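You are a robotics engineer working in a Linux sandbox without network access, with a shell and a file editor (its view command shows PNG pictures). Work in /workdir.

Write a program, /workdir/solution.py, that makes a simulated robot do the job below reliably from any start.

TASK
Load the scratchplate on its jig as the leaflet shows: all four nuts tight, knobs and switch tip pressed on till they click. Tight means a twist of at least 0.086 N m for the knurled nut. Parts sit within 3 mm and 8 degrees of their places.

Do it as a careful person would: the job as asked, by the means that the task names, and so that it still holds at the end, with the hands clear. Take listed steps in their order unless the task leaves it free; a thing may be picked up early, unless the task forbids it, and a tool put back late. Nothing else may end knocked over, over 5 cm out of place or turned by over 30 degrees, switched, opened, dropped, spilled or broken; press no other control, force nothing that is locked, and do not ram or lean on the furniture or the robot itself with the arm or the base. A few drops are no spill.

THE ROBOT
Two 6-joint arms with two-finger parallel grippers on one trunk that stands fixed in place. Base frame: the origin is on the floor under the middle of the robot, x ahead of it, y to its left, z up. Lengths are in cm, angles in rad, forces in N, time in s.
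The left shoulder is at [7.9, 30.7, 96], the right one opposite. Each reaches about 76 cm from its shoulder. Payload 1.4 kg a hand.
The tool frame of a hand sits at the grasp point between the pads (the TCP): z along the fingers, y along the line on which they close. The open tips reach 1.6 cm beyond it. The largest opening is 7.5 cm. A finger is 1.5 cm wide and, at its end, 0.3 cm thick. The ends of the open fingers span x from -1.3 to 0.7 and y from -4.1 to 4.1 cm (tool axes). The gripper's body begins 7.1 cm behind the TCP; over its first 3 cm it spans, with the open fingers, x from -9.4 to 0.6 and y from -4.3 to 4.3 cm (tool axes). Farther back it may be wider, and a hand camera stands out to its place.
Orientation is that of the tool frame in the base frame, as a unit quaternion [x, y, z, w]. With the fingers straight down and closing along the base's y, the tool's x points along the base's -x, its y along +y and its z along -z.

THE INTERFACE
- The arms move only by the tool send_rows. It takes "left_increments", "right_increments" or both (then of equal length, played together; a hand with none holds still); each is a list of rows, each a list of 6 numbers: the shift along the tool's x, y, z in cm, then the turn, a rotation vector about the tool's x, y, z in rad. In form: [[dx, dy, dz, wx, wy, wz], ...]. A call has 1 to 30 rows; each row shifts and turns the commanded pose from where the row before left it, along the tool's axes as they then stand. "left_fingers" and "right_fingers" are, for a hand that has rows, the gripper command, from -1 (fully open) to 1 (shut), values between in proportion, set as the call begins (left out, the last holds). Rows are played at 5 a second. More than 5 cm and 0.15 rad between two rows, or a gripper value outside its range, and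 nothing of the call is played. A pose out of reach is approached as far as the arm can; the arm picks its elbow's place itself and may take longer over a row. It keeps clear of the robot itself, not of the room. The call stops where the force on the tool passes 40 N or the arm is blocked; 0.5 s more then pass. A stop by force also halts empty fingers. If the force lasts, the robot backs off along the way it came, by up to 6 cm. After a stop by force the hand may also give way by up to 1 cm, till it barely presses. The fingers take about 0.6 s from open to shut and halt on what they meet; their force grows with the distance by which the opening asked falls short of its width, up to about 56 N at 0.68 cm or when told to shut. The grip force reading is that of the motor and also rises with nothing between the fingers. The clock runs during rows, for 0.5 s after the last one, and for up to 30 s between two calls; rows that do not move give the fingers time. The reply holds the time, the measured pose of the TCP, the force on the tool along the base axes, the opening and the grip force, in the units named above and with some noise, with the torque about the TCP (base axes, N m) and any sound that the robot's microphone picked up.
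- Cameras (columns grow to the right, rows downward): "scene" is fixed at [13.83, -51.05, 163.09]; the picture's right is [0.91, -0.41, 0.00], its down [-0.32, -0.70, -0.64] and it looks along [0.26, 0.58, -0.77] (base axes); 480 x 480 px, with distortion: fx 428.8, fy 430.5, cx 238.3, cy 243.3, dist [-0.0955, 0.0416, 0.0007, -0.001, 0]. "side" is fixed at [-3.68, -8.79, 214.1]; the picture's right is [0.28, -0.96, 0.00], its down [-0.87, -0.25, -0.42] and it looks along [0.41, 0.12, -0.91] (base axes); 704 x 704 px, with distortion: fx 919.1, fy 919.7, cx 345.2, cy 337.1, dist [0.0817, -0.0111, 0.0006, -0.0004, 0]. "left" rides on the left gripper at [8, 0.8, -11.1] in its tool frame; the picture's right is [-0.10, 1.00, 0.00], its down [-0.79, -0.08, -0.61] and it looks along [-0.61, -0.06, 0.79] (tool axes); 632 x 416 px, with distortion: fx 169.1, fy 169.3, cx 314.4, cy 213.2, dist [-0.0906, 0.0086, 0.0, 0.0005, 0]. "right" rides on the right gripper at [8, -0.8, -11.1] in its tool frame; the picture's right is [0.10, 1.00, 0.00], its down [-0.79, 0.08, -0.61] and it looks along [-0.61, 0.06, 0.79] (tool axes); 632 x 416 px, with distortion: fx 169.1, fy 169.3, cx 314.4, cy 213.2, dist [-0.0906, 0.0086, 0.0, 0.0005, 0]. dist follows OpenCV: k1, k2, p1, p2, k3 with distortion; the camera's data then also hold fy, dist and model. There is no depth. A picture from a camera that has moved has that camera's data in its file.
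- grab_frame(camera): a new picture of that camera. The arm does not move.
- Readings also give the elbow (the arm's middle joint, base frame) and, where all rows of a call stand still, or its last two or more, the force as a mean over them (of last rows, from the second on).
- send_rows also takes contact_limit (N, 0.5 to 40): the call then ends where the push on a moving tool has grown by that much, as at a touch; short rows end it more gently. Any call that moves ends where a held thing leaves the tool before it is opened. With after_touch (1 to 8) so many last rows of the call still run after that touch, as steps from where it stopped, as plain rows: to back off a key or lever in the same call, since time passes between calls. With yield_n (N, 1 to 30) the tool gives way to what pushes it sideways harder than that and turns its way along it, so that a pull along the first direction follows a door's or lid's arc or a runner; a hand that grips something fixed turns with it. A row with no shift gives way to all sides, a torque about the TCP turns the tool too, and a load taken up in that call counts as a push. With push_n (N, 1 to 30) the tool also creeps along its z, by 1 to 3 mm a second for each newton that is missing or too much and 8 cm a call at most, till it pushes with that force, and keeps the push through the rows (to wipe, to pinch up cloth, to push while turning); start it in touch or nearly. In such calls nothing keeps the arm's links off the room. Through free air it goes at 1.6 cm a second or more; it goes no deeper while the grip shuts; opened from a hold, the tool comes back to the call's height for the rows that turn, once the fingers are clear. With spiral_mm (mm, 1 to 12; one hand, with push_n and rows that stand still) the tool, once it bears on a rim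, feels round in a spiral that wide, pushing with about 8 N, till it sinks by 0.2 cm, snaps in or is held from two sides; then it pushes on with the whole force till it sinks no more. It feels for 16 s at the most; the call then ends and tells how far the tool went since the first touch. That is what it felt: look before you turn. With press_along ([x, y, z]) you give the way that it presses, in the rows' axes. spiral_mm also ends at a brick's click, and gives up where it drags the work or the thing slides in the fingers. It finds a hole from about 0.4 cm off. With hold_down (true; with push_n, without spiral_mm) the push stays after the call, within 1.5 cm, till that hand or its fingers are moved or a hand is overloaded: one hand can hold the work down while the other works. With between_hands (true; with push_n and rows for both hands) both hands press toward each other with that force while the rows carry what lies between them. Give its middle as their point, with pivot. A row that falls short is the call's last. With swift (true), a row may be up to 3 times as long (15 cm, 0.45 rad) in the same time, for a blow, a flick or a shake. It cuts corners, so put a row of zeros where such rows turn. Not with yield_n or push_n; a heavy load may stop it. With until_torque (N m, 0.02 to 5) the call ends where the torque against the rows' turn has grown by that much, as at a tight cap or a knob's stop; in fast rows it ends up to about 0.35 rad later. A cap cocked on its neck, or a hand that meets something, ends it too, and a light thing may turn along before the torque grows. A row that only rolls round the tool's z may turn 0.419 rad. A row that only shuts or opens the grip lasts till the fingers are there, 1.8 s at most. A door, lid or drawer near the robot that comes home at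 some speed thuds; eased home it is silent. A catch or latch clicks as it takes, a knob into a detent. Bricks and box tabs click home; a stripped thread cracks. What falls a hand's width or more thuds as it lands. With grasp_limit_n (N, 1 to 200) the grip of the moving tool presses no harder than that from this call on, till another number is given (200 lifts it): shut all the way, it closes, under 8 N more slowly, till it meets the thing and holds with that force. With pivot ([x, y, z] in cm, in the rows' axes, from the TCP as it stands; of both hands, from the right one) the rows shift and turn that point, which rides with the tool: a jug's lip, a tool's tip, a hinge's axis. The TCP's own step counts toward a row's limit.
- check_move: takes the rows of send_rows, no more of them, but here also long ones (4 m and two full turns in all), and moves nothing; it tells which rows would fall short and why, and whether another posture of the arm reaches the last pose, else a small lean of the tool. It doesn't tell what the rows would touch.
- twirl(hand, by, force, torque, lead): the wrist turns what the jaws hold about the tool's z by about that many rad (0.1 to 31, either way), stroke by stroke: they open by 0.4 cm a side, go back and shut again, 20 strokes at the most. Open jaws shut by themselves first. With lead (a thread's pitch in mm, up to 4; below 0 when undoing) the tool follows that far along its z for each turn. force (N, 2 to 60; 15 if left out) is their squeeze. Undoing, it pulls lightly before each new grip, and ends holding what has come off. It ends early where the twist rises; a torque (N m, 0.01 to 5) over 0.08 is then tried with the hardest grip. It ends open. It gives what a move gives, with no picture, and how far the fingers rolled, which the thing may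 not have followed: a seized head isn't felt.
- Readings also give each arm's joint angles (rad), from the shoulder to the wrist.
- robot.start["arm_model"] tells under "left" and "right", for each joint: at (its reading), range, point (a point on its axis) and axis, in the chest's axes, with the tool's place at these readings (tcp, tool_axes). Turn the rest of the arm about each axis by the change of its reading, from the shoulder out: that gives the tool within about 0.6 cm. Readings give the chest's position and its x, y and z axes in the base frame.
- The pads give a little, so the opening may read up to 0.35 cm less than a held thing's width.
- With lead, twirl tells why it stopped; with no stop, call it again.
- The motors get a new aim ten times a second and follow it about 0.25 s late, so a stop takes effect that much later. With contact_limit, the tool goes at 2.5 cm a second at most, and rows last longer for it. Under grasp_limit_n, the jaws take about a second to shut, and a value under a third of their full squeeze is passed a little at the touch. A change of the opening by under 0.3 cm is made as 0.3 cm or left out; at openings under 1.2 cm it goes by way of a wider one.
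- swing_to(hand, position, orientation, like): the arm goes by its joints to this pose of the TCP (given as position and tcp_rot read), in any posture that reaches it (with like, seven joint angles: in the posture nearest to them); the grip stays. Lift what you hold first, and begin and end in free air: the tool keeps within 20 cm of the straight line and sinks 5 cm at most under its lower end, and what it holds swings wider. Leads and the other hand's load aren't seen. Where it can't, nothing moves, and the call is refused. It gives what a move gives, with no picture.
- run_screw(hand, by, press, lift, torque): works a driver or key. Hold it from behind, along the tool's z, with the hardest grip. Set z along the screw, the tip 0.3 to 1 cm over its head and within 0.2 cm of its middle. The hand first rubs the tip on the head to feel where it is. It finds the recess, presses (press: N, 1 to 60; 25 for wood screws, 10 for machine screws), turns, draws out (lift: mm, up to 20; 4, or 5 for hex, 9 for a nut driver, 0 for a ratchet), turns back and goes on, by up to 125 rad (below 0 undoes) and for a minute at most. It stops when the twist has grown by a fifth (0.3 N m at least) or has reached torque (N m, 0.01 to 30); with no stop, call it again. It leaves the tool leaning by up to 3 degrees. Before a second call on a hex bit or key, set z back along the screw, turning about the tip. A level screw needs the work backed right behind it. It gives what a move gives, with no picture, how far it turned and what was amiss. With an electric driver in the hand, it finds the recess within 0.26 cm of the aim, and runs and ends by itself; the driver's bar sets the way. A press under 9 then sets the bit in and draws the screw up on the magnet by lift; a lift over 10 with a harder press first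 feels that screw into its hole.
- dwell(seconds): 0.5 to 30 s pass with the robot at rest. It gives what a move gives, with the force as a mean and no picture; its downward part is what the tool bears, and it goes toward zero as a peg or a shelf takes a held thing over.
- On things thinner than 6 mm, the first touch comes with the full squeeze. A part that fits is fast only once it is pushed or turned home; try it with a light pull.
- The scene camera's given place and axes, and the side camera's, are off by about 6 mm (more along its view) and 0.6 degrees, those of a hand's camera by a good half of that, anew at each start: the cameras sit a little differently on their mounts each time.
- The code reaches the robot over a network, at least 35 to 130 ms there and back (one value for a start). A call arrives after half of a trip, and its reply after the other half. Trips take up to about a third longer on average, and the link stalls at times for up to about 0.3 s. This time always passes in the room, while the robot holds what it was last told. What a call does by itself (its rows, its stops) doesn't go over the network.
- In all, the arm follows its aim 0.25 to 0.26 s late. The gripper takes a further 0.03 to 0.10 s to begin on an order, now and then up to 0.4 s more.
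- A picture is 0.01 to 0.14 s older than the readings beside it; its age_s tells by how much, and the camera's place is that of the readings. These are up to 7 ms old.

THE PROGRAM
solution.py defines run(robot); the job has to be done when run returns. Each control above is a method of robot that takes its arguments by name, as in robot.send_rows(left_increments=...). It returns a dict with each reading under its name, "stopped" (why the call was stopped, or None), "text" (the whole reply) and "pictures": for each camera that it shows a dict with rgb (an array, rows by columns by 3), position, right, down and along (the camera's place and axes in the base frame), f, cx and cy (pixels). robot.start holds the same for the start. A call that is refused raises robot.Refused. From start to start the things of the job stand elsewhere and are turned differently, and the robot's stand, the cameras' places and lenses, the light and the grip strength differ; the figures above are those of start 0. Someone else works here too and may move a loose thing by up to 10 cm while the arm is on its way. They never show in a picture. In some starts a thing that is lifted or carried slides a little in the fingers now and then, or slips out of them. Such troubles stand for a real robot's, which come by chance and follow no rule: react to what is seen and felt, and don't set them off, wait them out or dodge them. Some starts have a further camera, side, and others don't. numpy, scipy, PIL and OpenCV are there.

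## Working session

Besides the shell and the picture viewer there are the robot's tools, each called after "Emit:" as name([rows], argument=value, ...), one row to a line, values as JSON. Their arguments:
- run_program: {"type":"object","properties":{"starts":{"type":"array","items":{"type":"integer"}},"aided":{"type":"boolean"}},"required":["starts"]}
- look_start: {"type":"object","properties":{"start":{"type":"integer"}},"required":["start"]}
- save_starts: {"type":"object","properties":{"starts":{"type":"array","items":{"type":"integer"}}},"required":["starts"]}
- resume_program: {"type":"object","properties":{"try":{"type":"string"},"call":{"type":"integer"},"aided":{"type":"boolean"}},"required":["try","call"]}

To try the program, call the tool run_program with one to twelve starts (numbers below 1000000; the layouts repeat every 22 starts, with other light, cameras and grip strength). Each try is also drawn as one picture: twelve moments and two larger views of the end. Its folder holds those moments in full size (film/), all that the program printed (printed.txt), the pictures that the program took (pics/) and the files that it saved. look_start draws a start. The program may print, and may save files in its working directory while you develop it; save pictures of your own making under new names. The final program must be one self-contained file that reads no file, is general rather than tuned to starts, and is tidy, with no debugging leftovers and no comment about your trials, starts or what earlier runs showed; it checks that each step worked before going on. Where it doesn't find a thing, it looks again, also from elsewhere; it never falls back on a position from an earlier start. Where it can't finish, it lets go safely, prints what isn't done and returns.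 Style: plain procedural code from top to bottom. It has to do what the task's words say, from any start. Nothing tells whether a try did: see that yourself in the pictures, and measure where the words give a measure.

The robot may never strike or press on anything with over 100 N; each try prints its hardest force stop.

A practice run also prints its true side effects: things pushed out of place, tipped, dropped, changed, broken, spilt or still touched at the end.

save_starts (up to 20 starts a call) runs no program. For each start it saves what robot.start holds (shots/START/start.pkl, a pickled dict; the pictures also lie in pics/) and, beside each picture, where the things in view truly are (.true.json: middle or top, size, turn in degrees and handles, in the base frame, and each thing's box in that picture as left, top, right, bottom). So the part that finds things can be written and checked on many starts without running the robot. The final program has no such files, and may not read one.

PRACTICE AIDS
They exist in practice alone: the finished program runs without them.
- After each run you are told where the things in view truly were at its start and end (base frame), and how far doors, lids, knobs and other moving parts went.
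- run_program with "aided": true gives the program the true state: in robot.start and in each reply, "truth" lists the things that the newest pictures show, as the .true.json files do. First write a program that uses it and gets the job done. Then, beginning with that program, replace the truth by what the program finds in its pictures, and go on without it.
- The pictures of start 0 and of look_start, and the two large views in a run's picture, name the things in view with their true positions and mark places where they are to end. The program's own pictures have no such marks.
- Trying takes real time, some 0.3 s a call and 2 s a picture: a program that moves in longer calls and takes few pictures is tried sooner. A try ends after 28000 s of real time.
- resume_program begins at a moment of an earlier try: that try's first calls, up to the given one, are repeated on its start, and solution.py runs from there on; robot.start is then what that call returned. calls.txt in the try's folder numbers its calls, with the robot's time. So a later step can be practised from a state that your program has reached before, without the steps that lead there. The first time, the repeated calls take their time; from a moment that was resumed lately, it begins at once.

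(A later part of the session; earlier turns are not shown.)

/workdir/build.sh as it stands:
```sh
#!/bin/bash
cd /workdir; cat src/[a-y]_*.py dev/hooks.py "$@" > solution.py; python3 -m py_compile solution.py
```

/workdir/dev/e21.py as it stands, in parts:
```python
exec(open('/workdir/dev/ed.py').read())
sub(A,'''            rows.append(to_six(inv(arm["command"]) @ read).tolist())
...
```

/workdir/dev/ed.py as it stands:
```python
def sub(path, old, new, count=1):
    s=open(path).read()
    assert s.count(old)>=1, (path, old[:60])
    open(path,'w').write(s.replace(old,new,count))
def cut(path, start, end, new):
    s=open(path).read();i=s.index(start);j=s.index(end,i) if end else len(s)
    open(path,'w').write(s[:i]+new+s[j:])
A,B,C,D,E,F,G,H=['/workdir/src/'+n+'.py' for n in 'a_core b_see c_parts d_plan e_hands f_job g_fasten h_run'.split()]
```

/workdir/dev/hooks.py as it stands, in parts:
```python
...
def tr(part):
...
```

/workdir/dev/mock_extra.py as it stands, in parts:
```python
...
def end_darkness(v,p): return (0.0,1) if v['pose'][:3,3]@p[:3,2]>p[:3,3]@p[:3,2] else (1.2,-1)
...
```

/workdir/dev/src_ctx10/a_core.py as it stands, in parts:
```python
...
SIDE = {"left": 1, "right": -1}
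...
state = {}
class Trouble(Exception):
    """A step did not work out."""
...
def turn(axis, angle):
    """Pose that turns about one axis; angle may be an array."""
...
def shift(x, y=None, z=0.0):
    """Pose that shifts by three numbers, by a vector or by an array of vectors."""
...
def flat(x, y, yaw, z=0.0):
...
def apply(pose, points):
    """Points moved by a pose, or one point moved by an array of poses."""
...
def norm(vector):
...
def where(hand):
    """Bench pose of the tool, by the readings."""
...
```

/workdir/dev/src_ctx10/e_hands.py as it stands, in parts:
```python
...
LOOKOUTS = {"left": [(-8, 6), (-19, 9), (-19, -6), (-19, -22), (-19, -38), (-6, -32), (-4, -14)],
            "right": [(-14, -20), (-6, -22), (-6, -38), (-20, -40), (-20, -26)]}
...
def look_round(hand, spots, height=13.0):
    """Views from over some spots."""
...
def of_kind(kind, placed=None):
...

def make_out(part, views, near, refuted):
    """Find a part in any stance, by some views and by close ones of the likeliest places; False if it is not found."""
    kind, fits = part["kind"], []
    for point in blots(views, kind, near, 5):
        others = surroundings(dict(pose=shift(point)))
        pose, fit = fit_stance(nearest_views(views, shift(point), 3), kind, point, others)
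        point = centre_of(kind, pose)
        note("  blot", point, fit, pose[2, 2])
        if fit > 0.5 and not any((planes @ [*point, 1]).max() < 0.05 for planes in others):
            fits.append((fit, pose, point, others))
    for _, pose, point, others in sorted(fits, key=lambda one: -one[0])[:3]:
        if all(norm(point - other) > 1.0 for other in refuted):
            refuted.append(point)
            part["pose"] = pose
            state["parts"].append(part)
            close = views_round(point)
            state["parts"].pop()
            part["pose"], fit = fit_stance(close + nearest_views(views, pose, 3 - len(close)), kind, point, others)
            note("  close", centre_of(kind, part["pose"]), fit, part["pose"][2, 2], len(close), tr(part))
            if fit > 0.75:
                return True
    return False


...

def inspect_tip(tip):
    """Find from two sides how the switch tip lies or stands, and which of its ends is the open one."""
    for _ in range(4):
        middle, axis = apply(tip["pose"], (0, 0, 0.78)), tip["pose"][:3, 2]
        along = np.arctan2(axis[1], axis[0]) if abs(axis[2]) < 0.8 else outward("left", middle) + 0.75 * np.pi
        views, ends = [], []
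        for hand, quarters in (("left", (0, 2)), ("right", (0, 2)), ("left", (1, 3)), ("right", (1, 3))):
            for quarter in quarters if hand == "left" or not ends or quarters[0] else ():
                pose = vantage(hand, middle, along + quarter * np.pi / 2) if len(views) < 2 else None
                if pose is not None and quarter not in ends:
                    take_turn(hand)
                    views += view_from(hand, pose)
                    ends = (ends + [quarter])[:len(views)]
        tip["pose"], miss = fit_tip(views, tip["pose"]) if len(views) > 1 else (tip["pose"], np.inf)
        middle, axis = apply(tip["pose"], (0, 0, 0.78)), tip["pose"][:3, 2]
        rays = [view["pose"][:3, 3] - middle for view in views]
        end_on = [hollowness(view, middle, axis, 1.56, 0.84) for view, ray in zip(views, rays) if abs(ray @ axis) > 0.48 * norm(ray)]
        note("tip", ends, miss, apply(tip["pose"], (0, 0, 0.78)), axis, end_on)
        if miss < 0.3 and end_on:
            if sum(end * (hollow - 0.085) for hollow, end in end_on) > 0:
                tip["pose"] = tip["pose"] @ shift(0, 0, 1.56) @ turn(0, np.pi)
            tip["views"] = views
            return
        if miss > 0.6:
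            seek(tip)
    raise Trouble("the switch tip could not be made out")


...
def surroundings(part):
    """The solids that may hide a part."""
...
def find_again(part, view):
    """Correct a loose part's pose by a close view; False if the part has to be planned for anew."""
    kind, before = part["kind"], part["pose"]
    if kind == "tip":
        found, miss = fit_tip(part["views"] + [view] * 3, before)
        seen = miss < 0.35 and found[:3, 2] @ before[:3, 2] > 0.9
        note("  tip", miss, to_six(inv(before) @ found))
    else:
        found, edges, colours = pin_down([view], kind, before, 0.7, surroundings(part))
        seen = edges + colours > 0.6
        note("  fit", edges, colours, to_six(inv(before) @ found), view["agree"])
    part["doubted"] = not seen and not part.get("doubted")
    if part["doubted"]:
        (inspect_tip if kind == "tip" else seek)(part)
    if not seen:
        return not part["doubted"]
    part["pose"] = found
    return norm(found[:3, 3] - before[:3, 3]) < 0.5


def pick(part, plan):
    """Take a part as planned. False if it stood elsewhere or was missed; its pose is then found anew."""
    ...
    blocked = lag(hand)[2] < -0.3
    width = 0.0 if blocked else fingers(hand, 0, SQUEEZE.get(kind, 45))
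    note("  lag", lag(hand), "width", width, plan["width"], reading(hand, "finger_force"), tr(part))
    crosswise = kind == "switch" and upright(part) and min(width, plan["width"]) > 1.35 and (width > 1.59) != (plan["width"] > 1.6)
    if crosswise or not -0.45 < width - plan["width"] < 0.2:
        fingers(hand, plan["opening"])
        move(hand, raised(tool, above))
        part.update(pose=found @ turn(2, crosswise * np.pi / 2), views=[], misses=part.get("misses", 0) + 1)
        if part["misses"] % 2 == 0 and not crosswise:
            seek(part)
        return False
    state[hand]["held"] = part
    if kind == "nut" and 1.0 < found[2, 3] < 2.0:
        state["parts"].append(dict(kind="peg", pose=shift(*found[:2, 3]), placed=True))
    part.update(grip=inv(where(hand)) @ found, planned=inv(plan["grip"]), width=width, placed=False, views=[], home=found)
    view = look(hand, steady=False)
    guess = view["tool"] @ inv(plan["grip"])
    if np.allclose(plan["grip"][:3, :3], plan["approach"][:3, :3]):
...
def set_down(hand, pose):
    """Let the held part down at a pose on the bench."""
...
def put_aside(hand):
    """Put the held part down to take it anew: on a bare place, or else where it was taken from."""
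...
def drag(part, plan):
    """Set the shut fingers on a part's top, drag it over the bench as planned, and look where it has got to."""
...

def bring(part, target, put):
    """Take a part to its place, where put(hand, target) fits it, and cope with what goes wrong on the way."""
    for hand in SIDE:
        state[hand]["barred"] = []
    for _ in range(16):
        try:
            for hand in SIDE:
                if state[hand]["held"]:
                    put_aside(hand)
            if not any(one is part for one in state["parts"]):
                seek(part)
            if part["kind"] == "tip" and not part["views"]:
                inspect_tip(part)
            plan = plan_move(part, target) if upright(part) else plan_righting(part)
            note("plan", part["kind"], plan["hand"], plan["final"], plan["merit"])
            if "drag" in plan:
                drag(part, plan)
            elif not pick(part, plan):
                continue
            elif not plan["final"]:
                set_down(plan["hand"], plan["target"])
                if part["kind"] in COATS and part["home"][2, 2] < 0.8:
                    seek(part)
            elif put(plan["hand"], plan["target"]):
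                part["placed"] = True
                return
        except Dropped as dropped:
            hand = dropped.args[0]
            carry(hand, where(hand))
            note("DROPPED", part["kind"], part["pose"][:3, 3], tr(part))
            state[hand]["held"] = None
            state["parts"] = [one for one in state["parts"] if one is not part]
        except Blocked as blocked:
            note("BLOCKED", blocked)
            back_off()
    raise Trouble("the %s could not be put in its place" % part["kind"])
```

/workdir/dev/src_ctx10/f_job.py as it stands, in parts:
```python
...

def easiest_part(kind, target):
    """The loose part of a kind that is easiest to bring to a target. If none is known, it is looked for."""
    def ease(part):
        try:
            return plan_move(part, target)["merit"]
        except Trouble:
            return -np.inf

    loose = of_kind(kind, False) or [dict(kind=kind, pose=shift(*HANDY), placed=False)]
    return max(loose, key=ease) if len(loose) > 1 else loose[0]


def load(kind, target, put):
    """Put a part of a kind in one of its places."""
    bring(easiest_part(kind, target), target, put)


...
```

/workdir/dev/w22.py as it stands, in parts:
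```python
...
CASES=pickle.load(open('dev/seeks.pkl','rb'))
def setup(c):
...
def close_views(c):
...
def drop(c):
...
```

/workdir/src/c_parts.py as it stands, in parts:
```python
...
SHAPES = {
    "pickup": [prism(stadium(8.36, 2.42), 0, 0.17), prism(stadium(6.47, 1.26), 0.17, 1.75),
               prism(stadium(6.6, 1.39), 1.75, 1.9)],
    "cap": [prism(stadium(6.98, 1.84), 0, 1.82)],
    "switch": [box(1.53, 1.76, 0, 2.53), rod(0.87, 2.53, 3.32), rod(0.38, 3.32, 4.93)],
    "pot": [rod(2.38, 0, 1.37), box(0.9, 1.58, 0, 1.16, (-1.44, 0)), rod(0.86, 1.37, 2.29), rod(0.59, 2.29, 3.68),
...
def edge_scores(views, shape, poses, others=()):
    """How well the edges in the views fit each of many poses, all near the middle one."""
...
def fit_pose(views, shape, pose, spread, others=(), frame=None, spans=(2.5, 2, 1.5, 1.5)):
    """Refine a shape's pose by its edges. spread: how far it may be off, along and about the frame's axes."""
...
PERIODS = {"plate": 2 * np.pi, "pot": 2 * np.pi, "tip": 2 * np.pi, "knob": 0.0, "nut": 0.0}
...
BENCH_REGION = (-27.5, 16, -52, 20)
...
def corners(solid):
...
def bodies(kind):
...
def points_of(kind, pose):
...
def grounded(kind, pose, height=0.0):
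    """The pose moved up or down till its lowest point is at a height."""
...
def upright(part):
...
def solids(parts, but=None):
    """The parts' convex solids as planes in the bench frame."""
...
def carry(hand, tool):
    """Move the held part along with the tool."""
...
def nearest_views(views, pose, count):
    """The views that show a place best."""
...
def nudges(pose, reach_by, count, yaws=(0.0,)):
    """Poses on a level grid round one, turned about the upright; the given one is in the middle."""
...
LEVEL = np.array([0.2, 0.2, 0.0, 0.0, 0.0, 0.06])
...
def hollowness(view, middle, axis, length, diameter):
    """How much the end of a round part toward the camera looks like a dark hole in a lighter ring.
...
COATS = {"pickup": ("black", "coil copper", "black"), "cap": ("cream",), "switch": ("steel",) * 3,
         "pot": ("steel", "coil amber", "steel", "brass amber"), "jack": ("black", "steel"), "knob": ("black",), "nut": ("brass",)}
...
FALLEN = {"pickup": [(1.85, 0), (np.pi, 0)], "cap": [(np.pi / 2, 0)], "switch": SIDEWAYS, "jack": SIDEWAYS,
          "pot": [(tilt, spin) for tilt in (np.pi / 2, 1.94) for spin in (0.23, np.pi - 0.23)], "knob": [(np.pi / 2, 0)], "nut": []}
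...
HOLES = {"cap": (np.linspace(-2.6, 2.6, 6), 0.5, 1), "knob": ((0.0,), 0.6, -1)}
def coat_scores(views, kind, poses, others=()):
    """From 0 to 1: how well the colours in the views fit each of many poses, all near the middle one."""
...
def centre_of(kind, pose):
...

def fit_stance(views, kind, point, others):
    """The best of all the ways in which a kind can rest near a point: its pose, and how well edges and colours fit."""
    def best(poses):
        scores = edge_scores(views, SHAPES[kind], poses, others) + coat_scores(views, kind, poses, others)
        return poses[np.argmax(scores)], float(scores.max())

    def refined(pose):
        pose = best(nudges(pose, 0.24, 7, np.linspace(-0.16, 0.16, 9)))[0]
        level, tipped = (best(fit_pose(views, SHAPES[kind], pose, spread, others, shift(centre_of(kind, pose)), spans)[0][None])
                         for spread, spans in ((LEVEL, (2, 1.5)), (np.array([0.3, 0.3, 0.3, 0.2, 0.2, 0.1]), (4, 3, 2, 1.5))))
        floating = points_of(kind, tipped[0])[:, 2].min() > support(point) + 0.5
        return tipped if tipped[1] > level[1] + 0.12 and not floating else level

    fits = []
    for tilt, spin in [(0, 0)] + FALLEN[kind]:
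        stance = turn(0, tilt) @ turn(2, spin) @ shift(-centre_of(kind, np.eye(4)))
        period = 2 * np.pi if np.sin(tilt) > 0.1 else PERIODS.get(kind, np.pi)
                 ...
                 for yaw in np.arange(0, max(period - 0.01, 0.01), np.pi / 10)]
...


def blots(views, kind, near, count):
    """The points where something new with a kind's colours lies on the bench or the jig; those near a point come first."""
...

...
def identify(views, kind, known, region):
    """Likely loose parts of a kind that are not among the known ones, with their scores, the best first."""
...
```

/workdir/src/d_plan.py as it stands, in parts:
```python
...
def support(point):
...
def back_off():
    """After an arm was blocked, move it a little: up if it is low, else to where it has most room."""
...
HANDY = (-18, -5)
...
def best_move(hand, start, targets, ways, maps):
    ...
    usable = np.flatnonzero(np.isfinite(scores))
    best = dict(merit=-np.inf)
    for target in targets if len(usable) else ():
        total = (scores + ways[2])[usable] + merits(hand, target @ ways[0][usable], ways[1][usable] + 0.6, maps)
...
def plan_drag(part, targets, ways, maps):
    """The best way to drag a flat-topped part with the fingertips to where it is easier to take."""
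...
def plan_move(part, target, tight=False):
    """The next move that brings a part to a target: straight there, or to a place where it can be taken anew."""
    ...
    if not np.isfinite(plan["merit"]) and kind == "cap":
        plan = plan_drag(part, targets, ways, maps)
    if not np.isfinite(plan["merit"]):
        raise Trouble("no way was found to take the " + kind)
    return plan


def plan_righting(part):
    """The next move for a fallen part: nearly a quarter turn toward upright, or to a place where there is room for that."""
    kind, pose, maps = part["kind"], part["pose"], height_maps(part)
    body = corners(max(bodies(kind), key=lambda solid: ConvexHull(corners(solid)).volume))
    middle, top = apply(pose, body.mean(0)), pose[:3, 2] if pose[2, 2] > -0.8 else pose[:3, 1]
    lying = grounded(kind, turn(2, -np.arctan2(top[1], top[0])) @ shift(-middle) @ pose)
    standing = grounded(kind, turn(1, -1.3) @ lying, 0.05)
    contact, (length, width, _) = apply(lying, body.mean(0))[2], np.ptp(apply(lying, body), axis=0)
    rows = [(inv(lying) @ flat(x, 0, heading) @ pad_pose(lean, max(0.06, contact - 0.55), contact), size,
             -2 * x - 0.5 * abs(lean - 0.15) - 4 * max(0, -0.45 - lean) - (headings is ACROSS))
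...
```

```bash
cd /workdir && cat > /tmp/e3.py <<'EOF'
exec(open('/workdir/dev/ed.py').read())
cut(C,'def fit_stance(','def blots(','''def right_way_up(views, kind, pose):
    """A cap or a knob fits its edges either way up: the pose that has its holes where the views show them."""
    places, width, holed_end = HOLES[kind]
    length, axis, seen = SHAPES[kind][0]["top"], pose[:3, 2], {}
    for view in views:
        ray = view["pose"][:3, 3] - centre_of(kind, pose)
        if abs(ray @ axis) > 0.45 * norm(ray):
            hollows = [hollowness(view, apply(pose, (x, 0, length / 2)), axis, length, 2.3 * width) for x in places]
            hollow, end = np.median(hollows, 0)
            seen[end] = min(seen.get(end, np.inf), hollow)
    wrong = holed_end * sum(end * (hollow - 0.3) for end, hollow in seen.items()) < 0
    return pose @ shift(0, 0, length) @ turn(0, np.pi) if wrong else pose


def clash(kind, pose, others):
    """The share of a part at a pose that would lie inside other solids."""
    centre = centre_of(kind, pose)
    points = centre + 0.7 * (points_of(kind, pose) - centre)
    inside = [(points @ planes[:, :3].T + planes[:, 3]).max(1) < 0 for planes in others]
    return float(np.any(inside, 0).mean())


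def fit_stance(views, kind, point, others, bias):
    """The best of all the ways in which a kind can rest near a point: how well edges and colours fit, and its pose.

    bias is what it counts for to be upright."""
    def best(poses):
        scores = edge_scores(views, SHAPES[kind], poses, others) + coat_scores(views, kind, poses, others)
        return float(scores.max()) - clash(kind, poses[np.argmax(scores)], others), poses[np.argmax(scores)]

    def refined(pose):
        pose = best(nudges(pose, 0.24, 7, np.linspace(-0.16, 0.16, 9)))[1]
        level, tipped = (best(fit_pose(views, SHAPES[kind], pose, spread, others, shift(centre_of(kind, pose)), spans)[0][None])
                         for spread, spans in ((LEVEL, (2, 1.5)), (np.array([0.3, 0.3, 0.3, 0.2, 0.2, 0.1]), (4, 3, 2, 1.5))))
        floating = points_of(kind, tipped[1])[:, 2].min() > support(point) + 0.5
        return tipped if tipped[0] > level[0] + 0.12 and not floating else level

    def rank(fit):
        return fit[0] + bias * (fit[1][2, 2] > 0.8)

    fits = []
    for tilt, spin in [(0, 0)] + FALLEN[kind]:
        stance = turn(0, tilt) @ turn(2, spin) @ shift(-centre_of(kind, np.eye(4)))
        period = 2 * np.pi if np.sin(tilt) > 0.1 else PERIODS.get(kind, np.pi)
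        fits += [best(nudges(flat(*point[:2], yaw) @ grounded(kind, stance, support(point)), 1.2, 13))
                 for yaw in np.arange(0, max(period - 0.01, 0.01), np.pi / 10)]
    return max((refined(pose) for _, pose in sorted(fits, key=rank)[-6:]), key=rank)


''')
cut(E,'def make_out(','def inspect_tip(','''def check_places(part, views, checked, bias):
    """Look closely at the likeliest places of a part; add to the checked ones how well it fits there, and in what pose."""
    kind, near, fits = part["kind"], part["pose"][:2, 3], []

    def fitted(views, point):
        fit, pose = fit_stance(views, kind, point, surroundings(dict(pose=shift(point))), bias)
        return fit - np.interp(norm(point[:2] - near), (12, 25), (0, 0.15)), pose

    for point in blots(views, kind, near, 5):
        fits.append(fitted(nearest_views(views, shift(point), 3), point))
        note("  blot", centre_of(kind, fits[-1][1]), fits[-1][0], fits[-1][1][2, 2])
    for fit, pose in sorted(fits, key=lambda one: -one[0])[:3]:
        point = centre_of(kind, pose)
        if fit > 0.45 and all(norm(point - centre_of(kind, other)) > 1.0 for _, other in checked):
            state["parts"].append(dict(kind=kind, pose=pose, placed=False))
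            close = views_round(point)
            state["parts"].pop()
            fit, pose = fitted(close + nearest_views(views, pose, 3 - len(close)), point)
            checked.append((fit - 0.2 * (not close), right_way_up(close, kind, pose) if kind in HOLES and bias < 0.3 else pose))
            note("  close", centre_of(kind, pose), fit, checked[-1][1][2, 2], len(close), tr(dict(kind=kind, pose=pose)))
            if fit > 0.9:
                return


def seek(part, fallen=False):
    """Look for a part that is not where it was thought to be: near there first, then all over the bench."""
    state["parts"] = [one for one in state["parts"] if one is not part]
    kind, (x, y), views, checked = part["kind"], part["pose"][:2, 3], [], []
    bias = 0.1 if fallen or not upright(part) else 0.3
    for hand, spots, least in (("left", [(max(x - 6, -24), min(y + 3, 9)), (max(x - 8, -24), y - 8)], 0.7),
                               ("left", LOOKOUTS["left"], 0.6), ("right", LOOKOUTS["right"], 0.5)):
        views += look_round(hand, spots)
        found = [] if kind in COATS and kind != "nut" else [
            (score / 2, one["pose"]) for score, one in identify(views, kind, state["parts"], BENCH_REGION)[:1]]
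        if kind in COATS and not (found and found[0][0] > least and not fallen):
            check_places(part, views, checked, bias)
        fit, pose = max(found + checked, key=lambda one: one[0], default=(0, None))
        if fit > least:
            part.update(pose=pose, views=[])
            state["parts"].append(part)
            return
    raise Trouble("the %s was not found" % kind)


''')
sub(E,'''        if part["misses"] % 2 == 0 and not crosswise:
            seek(part)''','''        if part["misses"] % 2 == 0 and not crosswise:
            seek(part, True)''')
sub(E,'''        (inspect_tip if kind == "tip" else seek)(part)
''','''        inspect_tip(part) if kind == "tip" else seek(part, "home" in part or "misses" in part)
''')
cut(E,'def bring(',None,'''def bring(part, target, put):
    """Take a part to its place, where put(hand, target) fits it, and cope with what goes wrong on the way."""
    stuck = 0
    for hand in SIDE:
        state[hand]["barred"] = []
    for _ in range(18):
        try:
            for hand in SIDE:
                if state[hand]["held"]:
                    put_aside(hand)
            if not any(one is part for one in state["parts"]):
                seek(part, True)
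            if part["kind"] == "tip" and not part["views"]:
                inspect_tip(part)
            plan = plan_move(part, target) if upright(part) else plan_righting(part)
            note("plan", part["kind"], plan.get("hand"), plan["final"], plan["merit"])
            if not np.isfinite(plan["merit"]):
                stuck += 1
                if stuck > 2:
                    raise Trouble("no way was found to take the " + part["kind"])
                for hand in SIDE:
                    state[hand]["barred"] = []
                seek(part)
            elif "drag" in plan:
                drag(part, plan)
            elif not pick(part, plan):
                continue
            elif not plan["final"]:
                set_down(plan["hand"], plan["target"])
                if part["kind"] in COATS and part["home"][2, 2] < 0.8:
                    seek(part, True)
            elif put(plan["hand"], plan["target"]):
                part["placed"] = True
                return
        except Dropped as dropped:
            hand = dropped.args[0]
            carry(hand, where(hand))
            note("DROPPED", part["kind"], part["pose"][:3, 3], tr(part))
            state[hand]["held"] = None
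            state["parts"] = [one for one in state["parts"] if one is not part]
        except Blocked as blocked:
            note("BLOCKED", blocked)
            back_off()
    raise Trouble("the %s could not be put in its place" % part["kind"])
''')
sub(D,'''        plan = plan_drag(part, targets, ways, maps)
    if not np.isfinite(plan["merit"]):
        raise Trouble("no way was found to take the " + kind)
    return plan
''','''        plan = plan_drag(part, targets, ways, maps)
    return plan
''')
sub(D,'''    best = dict(merit=-np.inf)
    for length in (3''','''    best = dict(merit=-np.inf, final=False)
    for length in (3''')
sub(D,'''    if not np.isfinite(plan["merit"]):
        raise Trouble("no way was found to stand the %s up" % kind)
''','')
sub(D,'''    body = corners(max(bodies(kind), key=lambda solid: ConvexHull(corners(solid)).volume))
    middle, top = apply(pose, body.mean(0)), pose[:3, 2] if pose[2, 2] > -0.8 else pose[:3, 1]
    lying = grounded(kind, turn(2, -np.arctan2(top[1], top[0])) @ shift(-middle) @ pose)
    standing = grounded(kind, turn(1, -1.3) @ lying, 0.05)
    contact, (length, width, _) = apply(lying, body.mean(0))[2], np.ptp(apply(lying, body), axis=0)
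''','''    body = np.vstack([corners(solid) for solid in bodies(kind) if np.ptp(solid["outline"]) > 1 or kind == "tip"])
    top = pose[:3, 2] if pose[2, 2] > -0.8 else pose[:3, 1]
    lying = grounded(kind, turn(2, -np.arctan2(top[1], top[0])) @ pose)
    low, high = apply(lying, body).min(0), apply(lying, body).max(0)
    lying, contact, (length, width, _) = shift(*-(low + high)[:2] / 2) @ lying, (low + high)[2] / 2, high - low
    standing = grounded(kind, turn(1, -1.3) @ lying, 0.05)
''')
cut(F,'def easiest_part(','def load(','''def easiest_part(kind, target):
    """The loose part of a kind that is easiest to bring to a target. If none is known, it is looked for."""
    loose = of_kind(kind, False) or [dict(kind=kind, pose=shift(*HANDY), placed=False)]
    return max(loose, key=lambda part: plan_move(part, target)["merit"]) if len(loose) > 1 else loose[0]


''')
EOF
python3 /tmp/e3.py; cat > dev/w25.py <<'EOF'
__name__='x';exec(open('dev/w22.py').read())
note=lambda *a:None;tr=lambda p:None
for n,c in enumerate(CASES):
    setup(c);kind=c['kind'];p=np.array([*c['xy'],support(c['xy'])+0.8]);t=time.time()
    def views_round(point): return close_views(c) if norm(point[:2]-p[:2])<3 else []
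    ch=[];check_places(dict(kind=kind,pose=shift(*(p[:2]+[3,3]))),c['V'][:2],ch,0.1)
    print(n,c['run'],kind,c['tilt'],[(round(f,2),round(np.degrees(np.arccos(q[2,2]))),round(norm(centre_of(kind,q)[:2]-p[:2]),1)) for f,q in ch],round(time.time()-t,1))
    drop(c)
EOF
python3 dev/w25.py | sed 's/np.float64//g'
```

```text
0 66 cap 0 [((0.98), 0, 0.1)] 4.5
1 66 knob 90 [((0.81), 0, 0.1)] 1.9
2 66 knob 90 [((1.2), 90, 0.0)] 2.1
3 66 knob 180 [((1.2), 178, 0.0)] 1.9
4 66 pot 0 [((0.77), 0, 0.2)] 13.4
5 66 pot 90 [((0.79), 90, 0.2), ((0.38), 11, 15.4), ((0.4), 90, 16.0)] 18.6
6 66 pot 90 [((0.81), 90, 0.1), ((0.46), 0, 15.1)] 14.9
7 66 pot 90 [((0.82), 90, 0.1), ((0.41), 0, 14.8), ((0.25), 111, 7.6)] 17.9
8 66 pot 90 [((0.82), 90, 0.2), ((0.45), 6, 13.9), ((0.4), 0, 13.9)] 19.0
9 66 pickup 0 [((1.24), 0, 0.1)] 8.3
10 66 jack 90 [((1.14), 90, 0.2)] 6.3
11 66 jack 0 [((1.14), 1, 0.2)] 5.7
12 66 switch 62 [((0.77), 90, 9.6)] 7.1
13 66 nut 0 [((1.19), 0, 0.2)] 0.5
14 69 knob 90 [((1.01), 0, 0.0)] 1.7
15 69 knob 0 [((1.25), 0, 0.1)] 2.2
16 69 cap 180 [((0.98), 178, 0.1)] 4.6
17 69 switch 90 [((0.7), 90, 0.1), ((0.71), 90, 32.7)] 6.1
18 69 jack 90 [((0.91), 90, 0.1)] 4.9
19 69 pickup 0 [((1.31), 0, 0.1)] 8.0
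20 69 pot 0 [((0.58), 90, 2.1), ((0.42), 111, 3.2)] 17.0
21 69 cap 0 [((1.23), 0, 0.2)] 4.5
22 69 cap 26 [((0.56), 180, 0.5)] 4.8
23 69 knob 180 [((0.86), 180, 0.0)] 2.1
24 69 pickup 0 [((1.39), 0, 0.1)] 7.8
25 67 pot 0 [((0.46), 111, 26.8), ((0.74), 0, 0.1)] 13.6
26 72 cap 0 [((1.31), 0, 0.1)] 3.7
27 72 cap 0 [((1.34), 0, 0.0)] 3.8
28 72 cap 0 [((1.33), 0, 0.1)] 3.9
29 74 pickup 0 [((1.16), 0, 0.1)] 6.2
30 70 knob 0 [((1.18), 0, 0.1)] 2.7
31 76 cap 0 [((1.04), 0, 0.1)] 2.7
32 86 pickup 0 [((1.26), 0, 0.1)] 7.0
33 87 pickup 0 [((1.24), 0, 0.1)] 5.5
```

```bash
cd /workdir && sed -i 's/bias = 0.1 if fallen or not upright(part) else 0.3/bias = 0.04 if fallen or not upright(part) else 0.3/' src/e_hands.py && cat > dev/w26.py <<'EOF'
__name__='x';exec(open('dev/w22.py').read())
for n in (1,14):
    c=CASES[n];setup(c);kind=c['kind'];p=np.array([*c['xy'],support(c['xy'])+0.8]);t=time.time()
    V=close_views(c);V=V+nearest_views(c['V'][:2],shift(p),3-len(V));others=surroundings(dict(pose=shift(p)))
    for b in (0.04,-0.5):
        f,q=fit_stance(V,kind,p,others,b);print(n,b,f,q[2,2],clash(kind,q,others))
    print([(x['kind'],x['pose'][:3,3].round(1)) for x in state['parts'] if norm(x['pose'][:2,3]-p[:2])<6])
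EOF
python3 dev/w26.py; ./build.sh dev/empty.py; cat dev/mock.py | head -80
```

```text
1 0.04 0.8694585666872491 8.014028428070373e-07 0.225
1 -0.5 0.8694585666872491 8.014028428070373e-07 0.225
[('cap', array([-19.9, -11.4,   0. ])), ('cap', array([-20.3, -12.3,   0. ]))]
14 0.04 1.0817303787583208 7.470410197190273e-09 0.0
14 -0.5 1.0817303787583208 7.470410197190273e-09 0.0
[('cap', array([-20.1,  -1.4,   0. ]))]
# logic test without physics or pictures: python3 dev/mock.py dev/eN.py run [run...]
exec(open('/workdir/dev/off.py').read())
import time,traceback,copy
K={**pickle.load(open('dev/known0.pkl','rb')),**pickle.load(open('dev/known1.pkl','rb'))}
VERB=os.environ.get('V')
def note(*w):
    if VERB or str(w[0]).isupper(): print('   ',*[round(x,2) if isinstance(x,float) else x for x in w])
class Mock:
    class Refused(Exception): pass
    def __init__(s,start):
        s.start=start;s.r=dict(start);s.P={};s.n=0
        for h in SIDE:
            P=shift(start[h+'_position']);P[:3,:3]=Rotation.from_quat(start[h+'_tcp_rot']).as_matrix();s.P[h]=P
    def send_rows(s,**k):
        s.n+=1;s.r=dict(s.r,stopped=None,text='')
        for h in SIDE:
            for row in k.get(h+'_increments',[]):
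                f=3 if k.get('swift') else 1;assert norm(row[:3])<=5*f and (norm(row[3:])<=0.15*f or norm(row[3:5])<1e-6),row
                s.P[h]=s.P[h]@to_pose(row);s.r['time_s']+=0.2
            if h+'_fingers' in k:
                w=(1-k[h+'_fingers'])*3.75;s.r[h+'_gripper_width']=w if w>0.01 else state.get('mock_width',0)
            s.r[h+'_position']=s.P[h][:3,3].copy();s.r[h+'_tcp_rot']=Rotation.from_matrix(s.P[h][:3,:3]).as_quat()
        s.r['time_s']+=0.7;return s.r
    def dwell(s,seconds): return s.r
def look(hand,steady=True):
    t=where(hand);carry(hand,t);state['pics']=state.get('pics',0)+1;state[hand]['sights']=[0]*9
    return dict(tool=t,agree=0,fixed=True,hand=hand,pose=t@CAMERA_MOUNT[hand])
def pin_down(views,kind,pose,*a,**k): return pose,0.8,0.8
def fit_pose(views,shape,pose,*a,**k): return pose,0.9
def search_pose(views,shape,poses,*a,**k): return poses[len(poses)//2],0.9
def find_jig(): move('left',hand_pose((40,26,19),0,0.35));set_bench(BENCH)
def add_missing(*a,**k): state['parts']=copy.deepcopy(K[RUN]);return True
_mr=map_room
def map_room(v): _mr([v for v in views(RUN) if v['hand']=='left'])
_pick=pick
def pick(part,plan): state['mock_width']=plan['width']-0.1;return _pick(part,plan)
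exec(open(sys.argv[1]).read())
if os.path.exists('dev/mock_extra.py'): exec(open('dev/mock_extra.py').read())
for n in sys.argv[2:]:
    RUN='008_start'+n;BENCH=views(RUN)[0]['bench'];st=pickle.load(open('shots/%d/start.pkl'%(int(n)%22),'rb'));r=Mock(st);t=time.time()
    print('==',n,BENCH[:2,3].round())
    try: main(r)
    except Exception: print(traceback.format_exc()[-600:])
    print('   calls',r.n,'pics',state.get('pics'),'robot %.0fs cpu %.0fs'%(r.r['time_s'],time.time()-t))
```

```bash
cd /workdir && cat dev/mock_extra.py; (python3 dev/mock.py dev/empty.py 23 26 28 2>&1 | tail -20) & (python3 dev/mock.py dev/empty.py 27 31 35 2>&1 | tail -20); wait
```

```text
def tr(p): return None
def checkpoint(w=''): print('  ',w,'%.0f'%state['reply']['time_s'],end='')
def fit_tip(v,p): return p,0.1
def end_darkness(v,p): return (0.0,1) if v['pose'][:3,3]@p[:3,2]>p[:3,3]@p[:3,2] else (1.2,-1)
_it=inspect_tip
def inspect_tip(t):
    if os.environ.get('FLIP') and not state.get('flipped'): state['flipped']=1;t['pose']=t['pose']@shift(0,0,1.56)@turn(0,np.pi)
    _it(t)
def fit_plate(v,p,piv):
    return (p if state['left']['held'] or state['right']['held'] or not state.setdefault('nrub',0) else shift(0,0,3.6)),0.7
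_rub=knead
def knead(*a): state['nrub']=1;return _rub(*a)
def shown_edges(*a): return np.zeros((3,3,3))
_sw=swing
def swing(hand,*a,**k):
    state['mock_width']=1.5;x=_sw(hand,*a,**k)
    if 'until_torque' in k: state['reply']['stopped']='torque'
    return x
_gl=glide
def glide(hand,poses,depths=0.0,shake=0.8):
    x=_gl(hand,poses if np.max(depths)!=0.3 else list(poses)+[raised(poses[-1],-0.2)],0.0,shake)
    if np.max(depths)>1: state['heard'].append('snap')
    return x
def add_missing(*a,**k):
    state['parts']=copy.deepcopy(K[RUN])
    for p in state['parts']:
        p['views']=[]
        if p['kind']=='nut': p['pose'][2,3]=1.32
        if p['kind']=='tip': p['pose'][2,3]=0.42
    return True
if 'main' not in globals(): main=run
def seek(part): print('SEEK',end=' ')
def edge_scores(v,s,poses,o=()): return np.zeros(len(poses))
  File "<string>", line 8, in inspect_tip
  File "SRC", line 1957, in inspect_tip
  File "SRC", line 1152, in hollowness
KeyError: 'rgb'

   calls 266 pics 116 robot 736s cpu 21s
== 28 [65. 23.]
   pickup 58   pickup 91   pickup 118   cap 149   cap 176   cap 202   pot 229   pot 257   jack 285   switch 314   plate 404   nut 478   nut 554   nut 630   nut 709Traceback (most recent call last):
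  File "/workdir/dev/mock.py", line 42, in <module>
    try: main(r)
         ~~~~^^^
  File "SRC", line 2640, in run
  File "SRC", line 2324, in load
  File "SRC", line 2205, in bring
  File "<string>", line 8, in inspect_tip
  File "SRC", line 1957, in inspect_tip
  File "SRC", line 1152, in hollowness
KeyError: 'rgb'

   calls 262 pics 116 robot 714s cpu 30s
  File "<string>", line 8, in inspect_tip
  File "SRC", line 1957, in inspect_tip
  File "SRC", line 1152, in hollowness
KeyError: 'rgb'

   calls 253 pics 112 robot 707s cpu 36s
== 35 [64. 22.]
   pickup 57   pickup 84   pickup 116   cap 145   cap 176   cap 231   pot 259   pot 327   jack 387   switch 414   plate 495   nut 570   nut 645   nut 721   nut 793Traceback (most recent call last):
  File "/workdir/dev/mock.py", line 42, in <module>
    try: main(r)
         ~~~~^^^
  File "SRC", line 2640, in run
  File "SRC", line 2324, in load
  File "SRC", line 2205, in bring
  File "<string>", line 8, in inspect_tip
  File "SRC", line 1957, in inspect_tip
  File "SRC", line 1152, in hollowness
KeyError: 'rgb'

   calls 295 pics 125 robot 801s cpu 26s
```

```bash
cd /workdir && python3 - <<'EOF'
exec(open('/workdir/dev/ed.py').read())
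M='/workdir/dev/mock_extra.py'
sub(M,"def end_darkness(v,p): return (0.0,1) if v['pose'][:3,3]@p[:3,2]>p[:3,3]@p[:3,2] else (1.2,-1)","def hollowness(v,m,a,*k): return (0.0,1) if (v['pose'][:3,3]-m)@a>0 else (1.2,-1)")
sub(M,"def seek(part):","def seek(part,fallen=False):")
EOF
(python3 dev/mock.py dev/empty.py 23 26 28 2>&1 | tail -20) & (python3 dev/mock.py dev/empty.py 27 31 35 2>&1 | tail -20); wait; ./build.sh dev/empty.py
```

```text
== 23 [65. 23.]
   pickup 60   pickup 85   pickup 110   cap 136   cap 164   cap 191   pot 222   pot 293   jack 319   switch 347   plate 428   nut 503   nut 580   nut 658   nut 736   tip 848   knob 878   knob 907The scratchplate is loaded.
   calls 335 pics 147 robot 910s cpu 38s
== 26 [65. 23.]
   pickup 59   pickup 85   pickup 112   cap 143   cap 178   cap 211   pot 237   pot 265   jack 295   switch 326   plate 416   nut 493   nut 570   nut 645   nut 722   tip 827   knob 860SEEK    knob 900The scratchplate is loaded.
   calls 325 pics 140 robot 904s cpu 25s
== 28 [65. 23.]
   pickup 58   pickup 91   pickup 118   cap 149   cap 176   cap 202   pot 229   pot 257   jack 285   switch 314   plate 404   nut 478   nut 554   nut 630   nut 709   tip 805   knob 837   knob 869The scratchplate is loaded.
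   calls 322 pics 144 robot 873s cpu 35s
== 27 [60. 23.]
   pickup 57   pickup 88   pickup 120   cap 146   cap 175   cap 203   pot 235   pot 287   jack 313   switch 340   plate 393   nut 470   nut 548   nut 626   nut 705   tip 849   knob 881   knob 912The scratchplate is loaded.
   calls 325 pics 144 robot 917s cpu 34s
== 31 [65. 27.]
   pickup 62   pickup 88   pickup 122   cap 151   cap 179   cap 209   pot 235   pot 285   jack 314   switch 348   plate 400   nut 475   nut 551   nut 627   nut 699   tip 804   knob 835   knob 867The scratchplate is loaded.
   calls 315 pics 140 robot 871s cpu 41s
== 35 [64. 22.]
   pickup 57   pickup 84   pickup 116   cap 145   cap 176   cap 231   pot 259   pot 327   jack 387   switch 414   plate 495   nut 570   nut 645   nut 721   nut 793   tip 904   knob 936   knob 967The scratchplate is loaded.
   calls 358 pics 153 robot 971s cpu 31s
```

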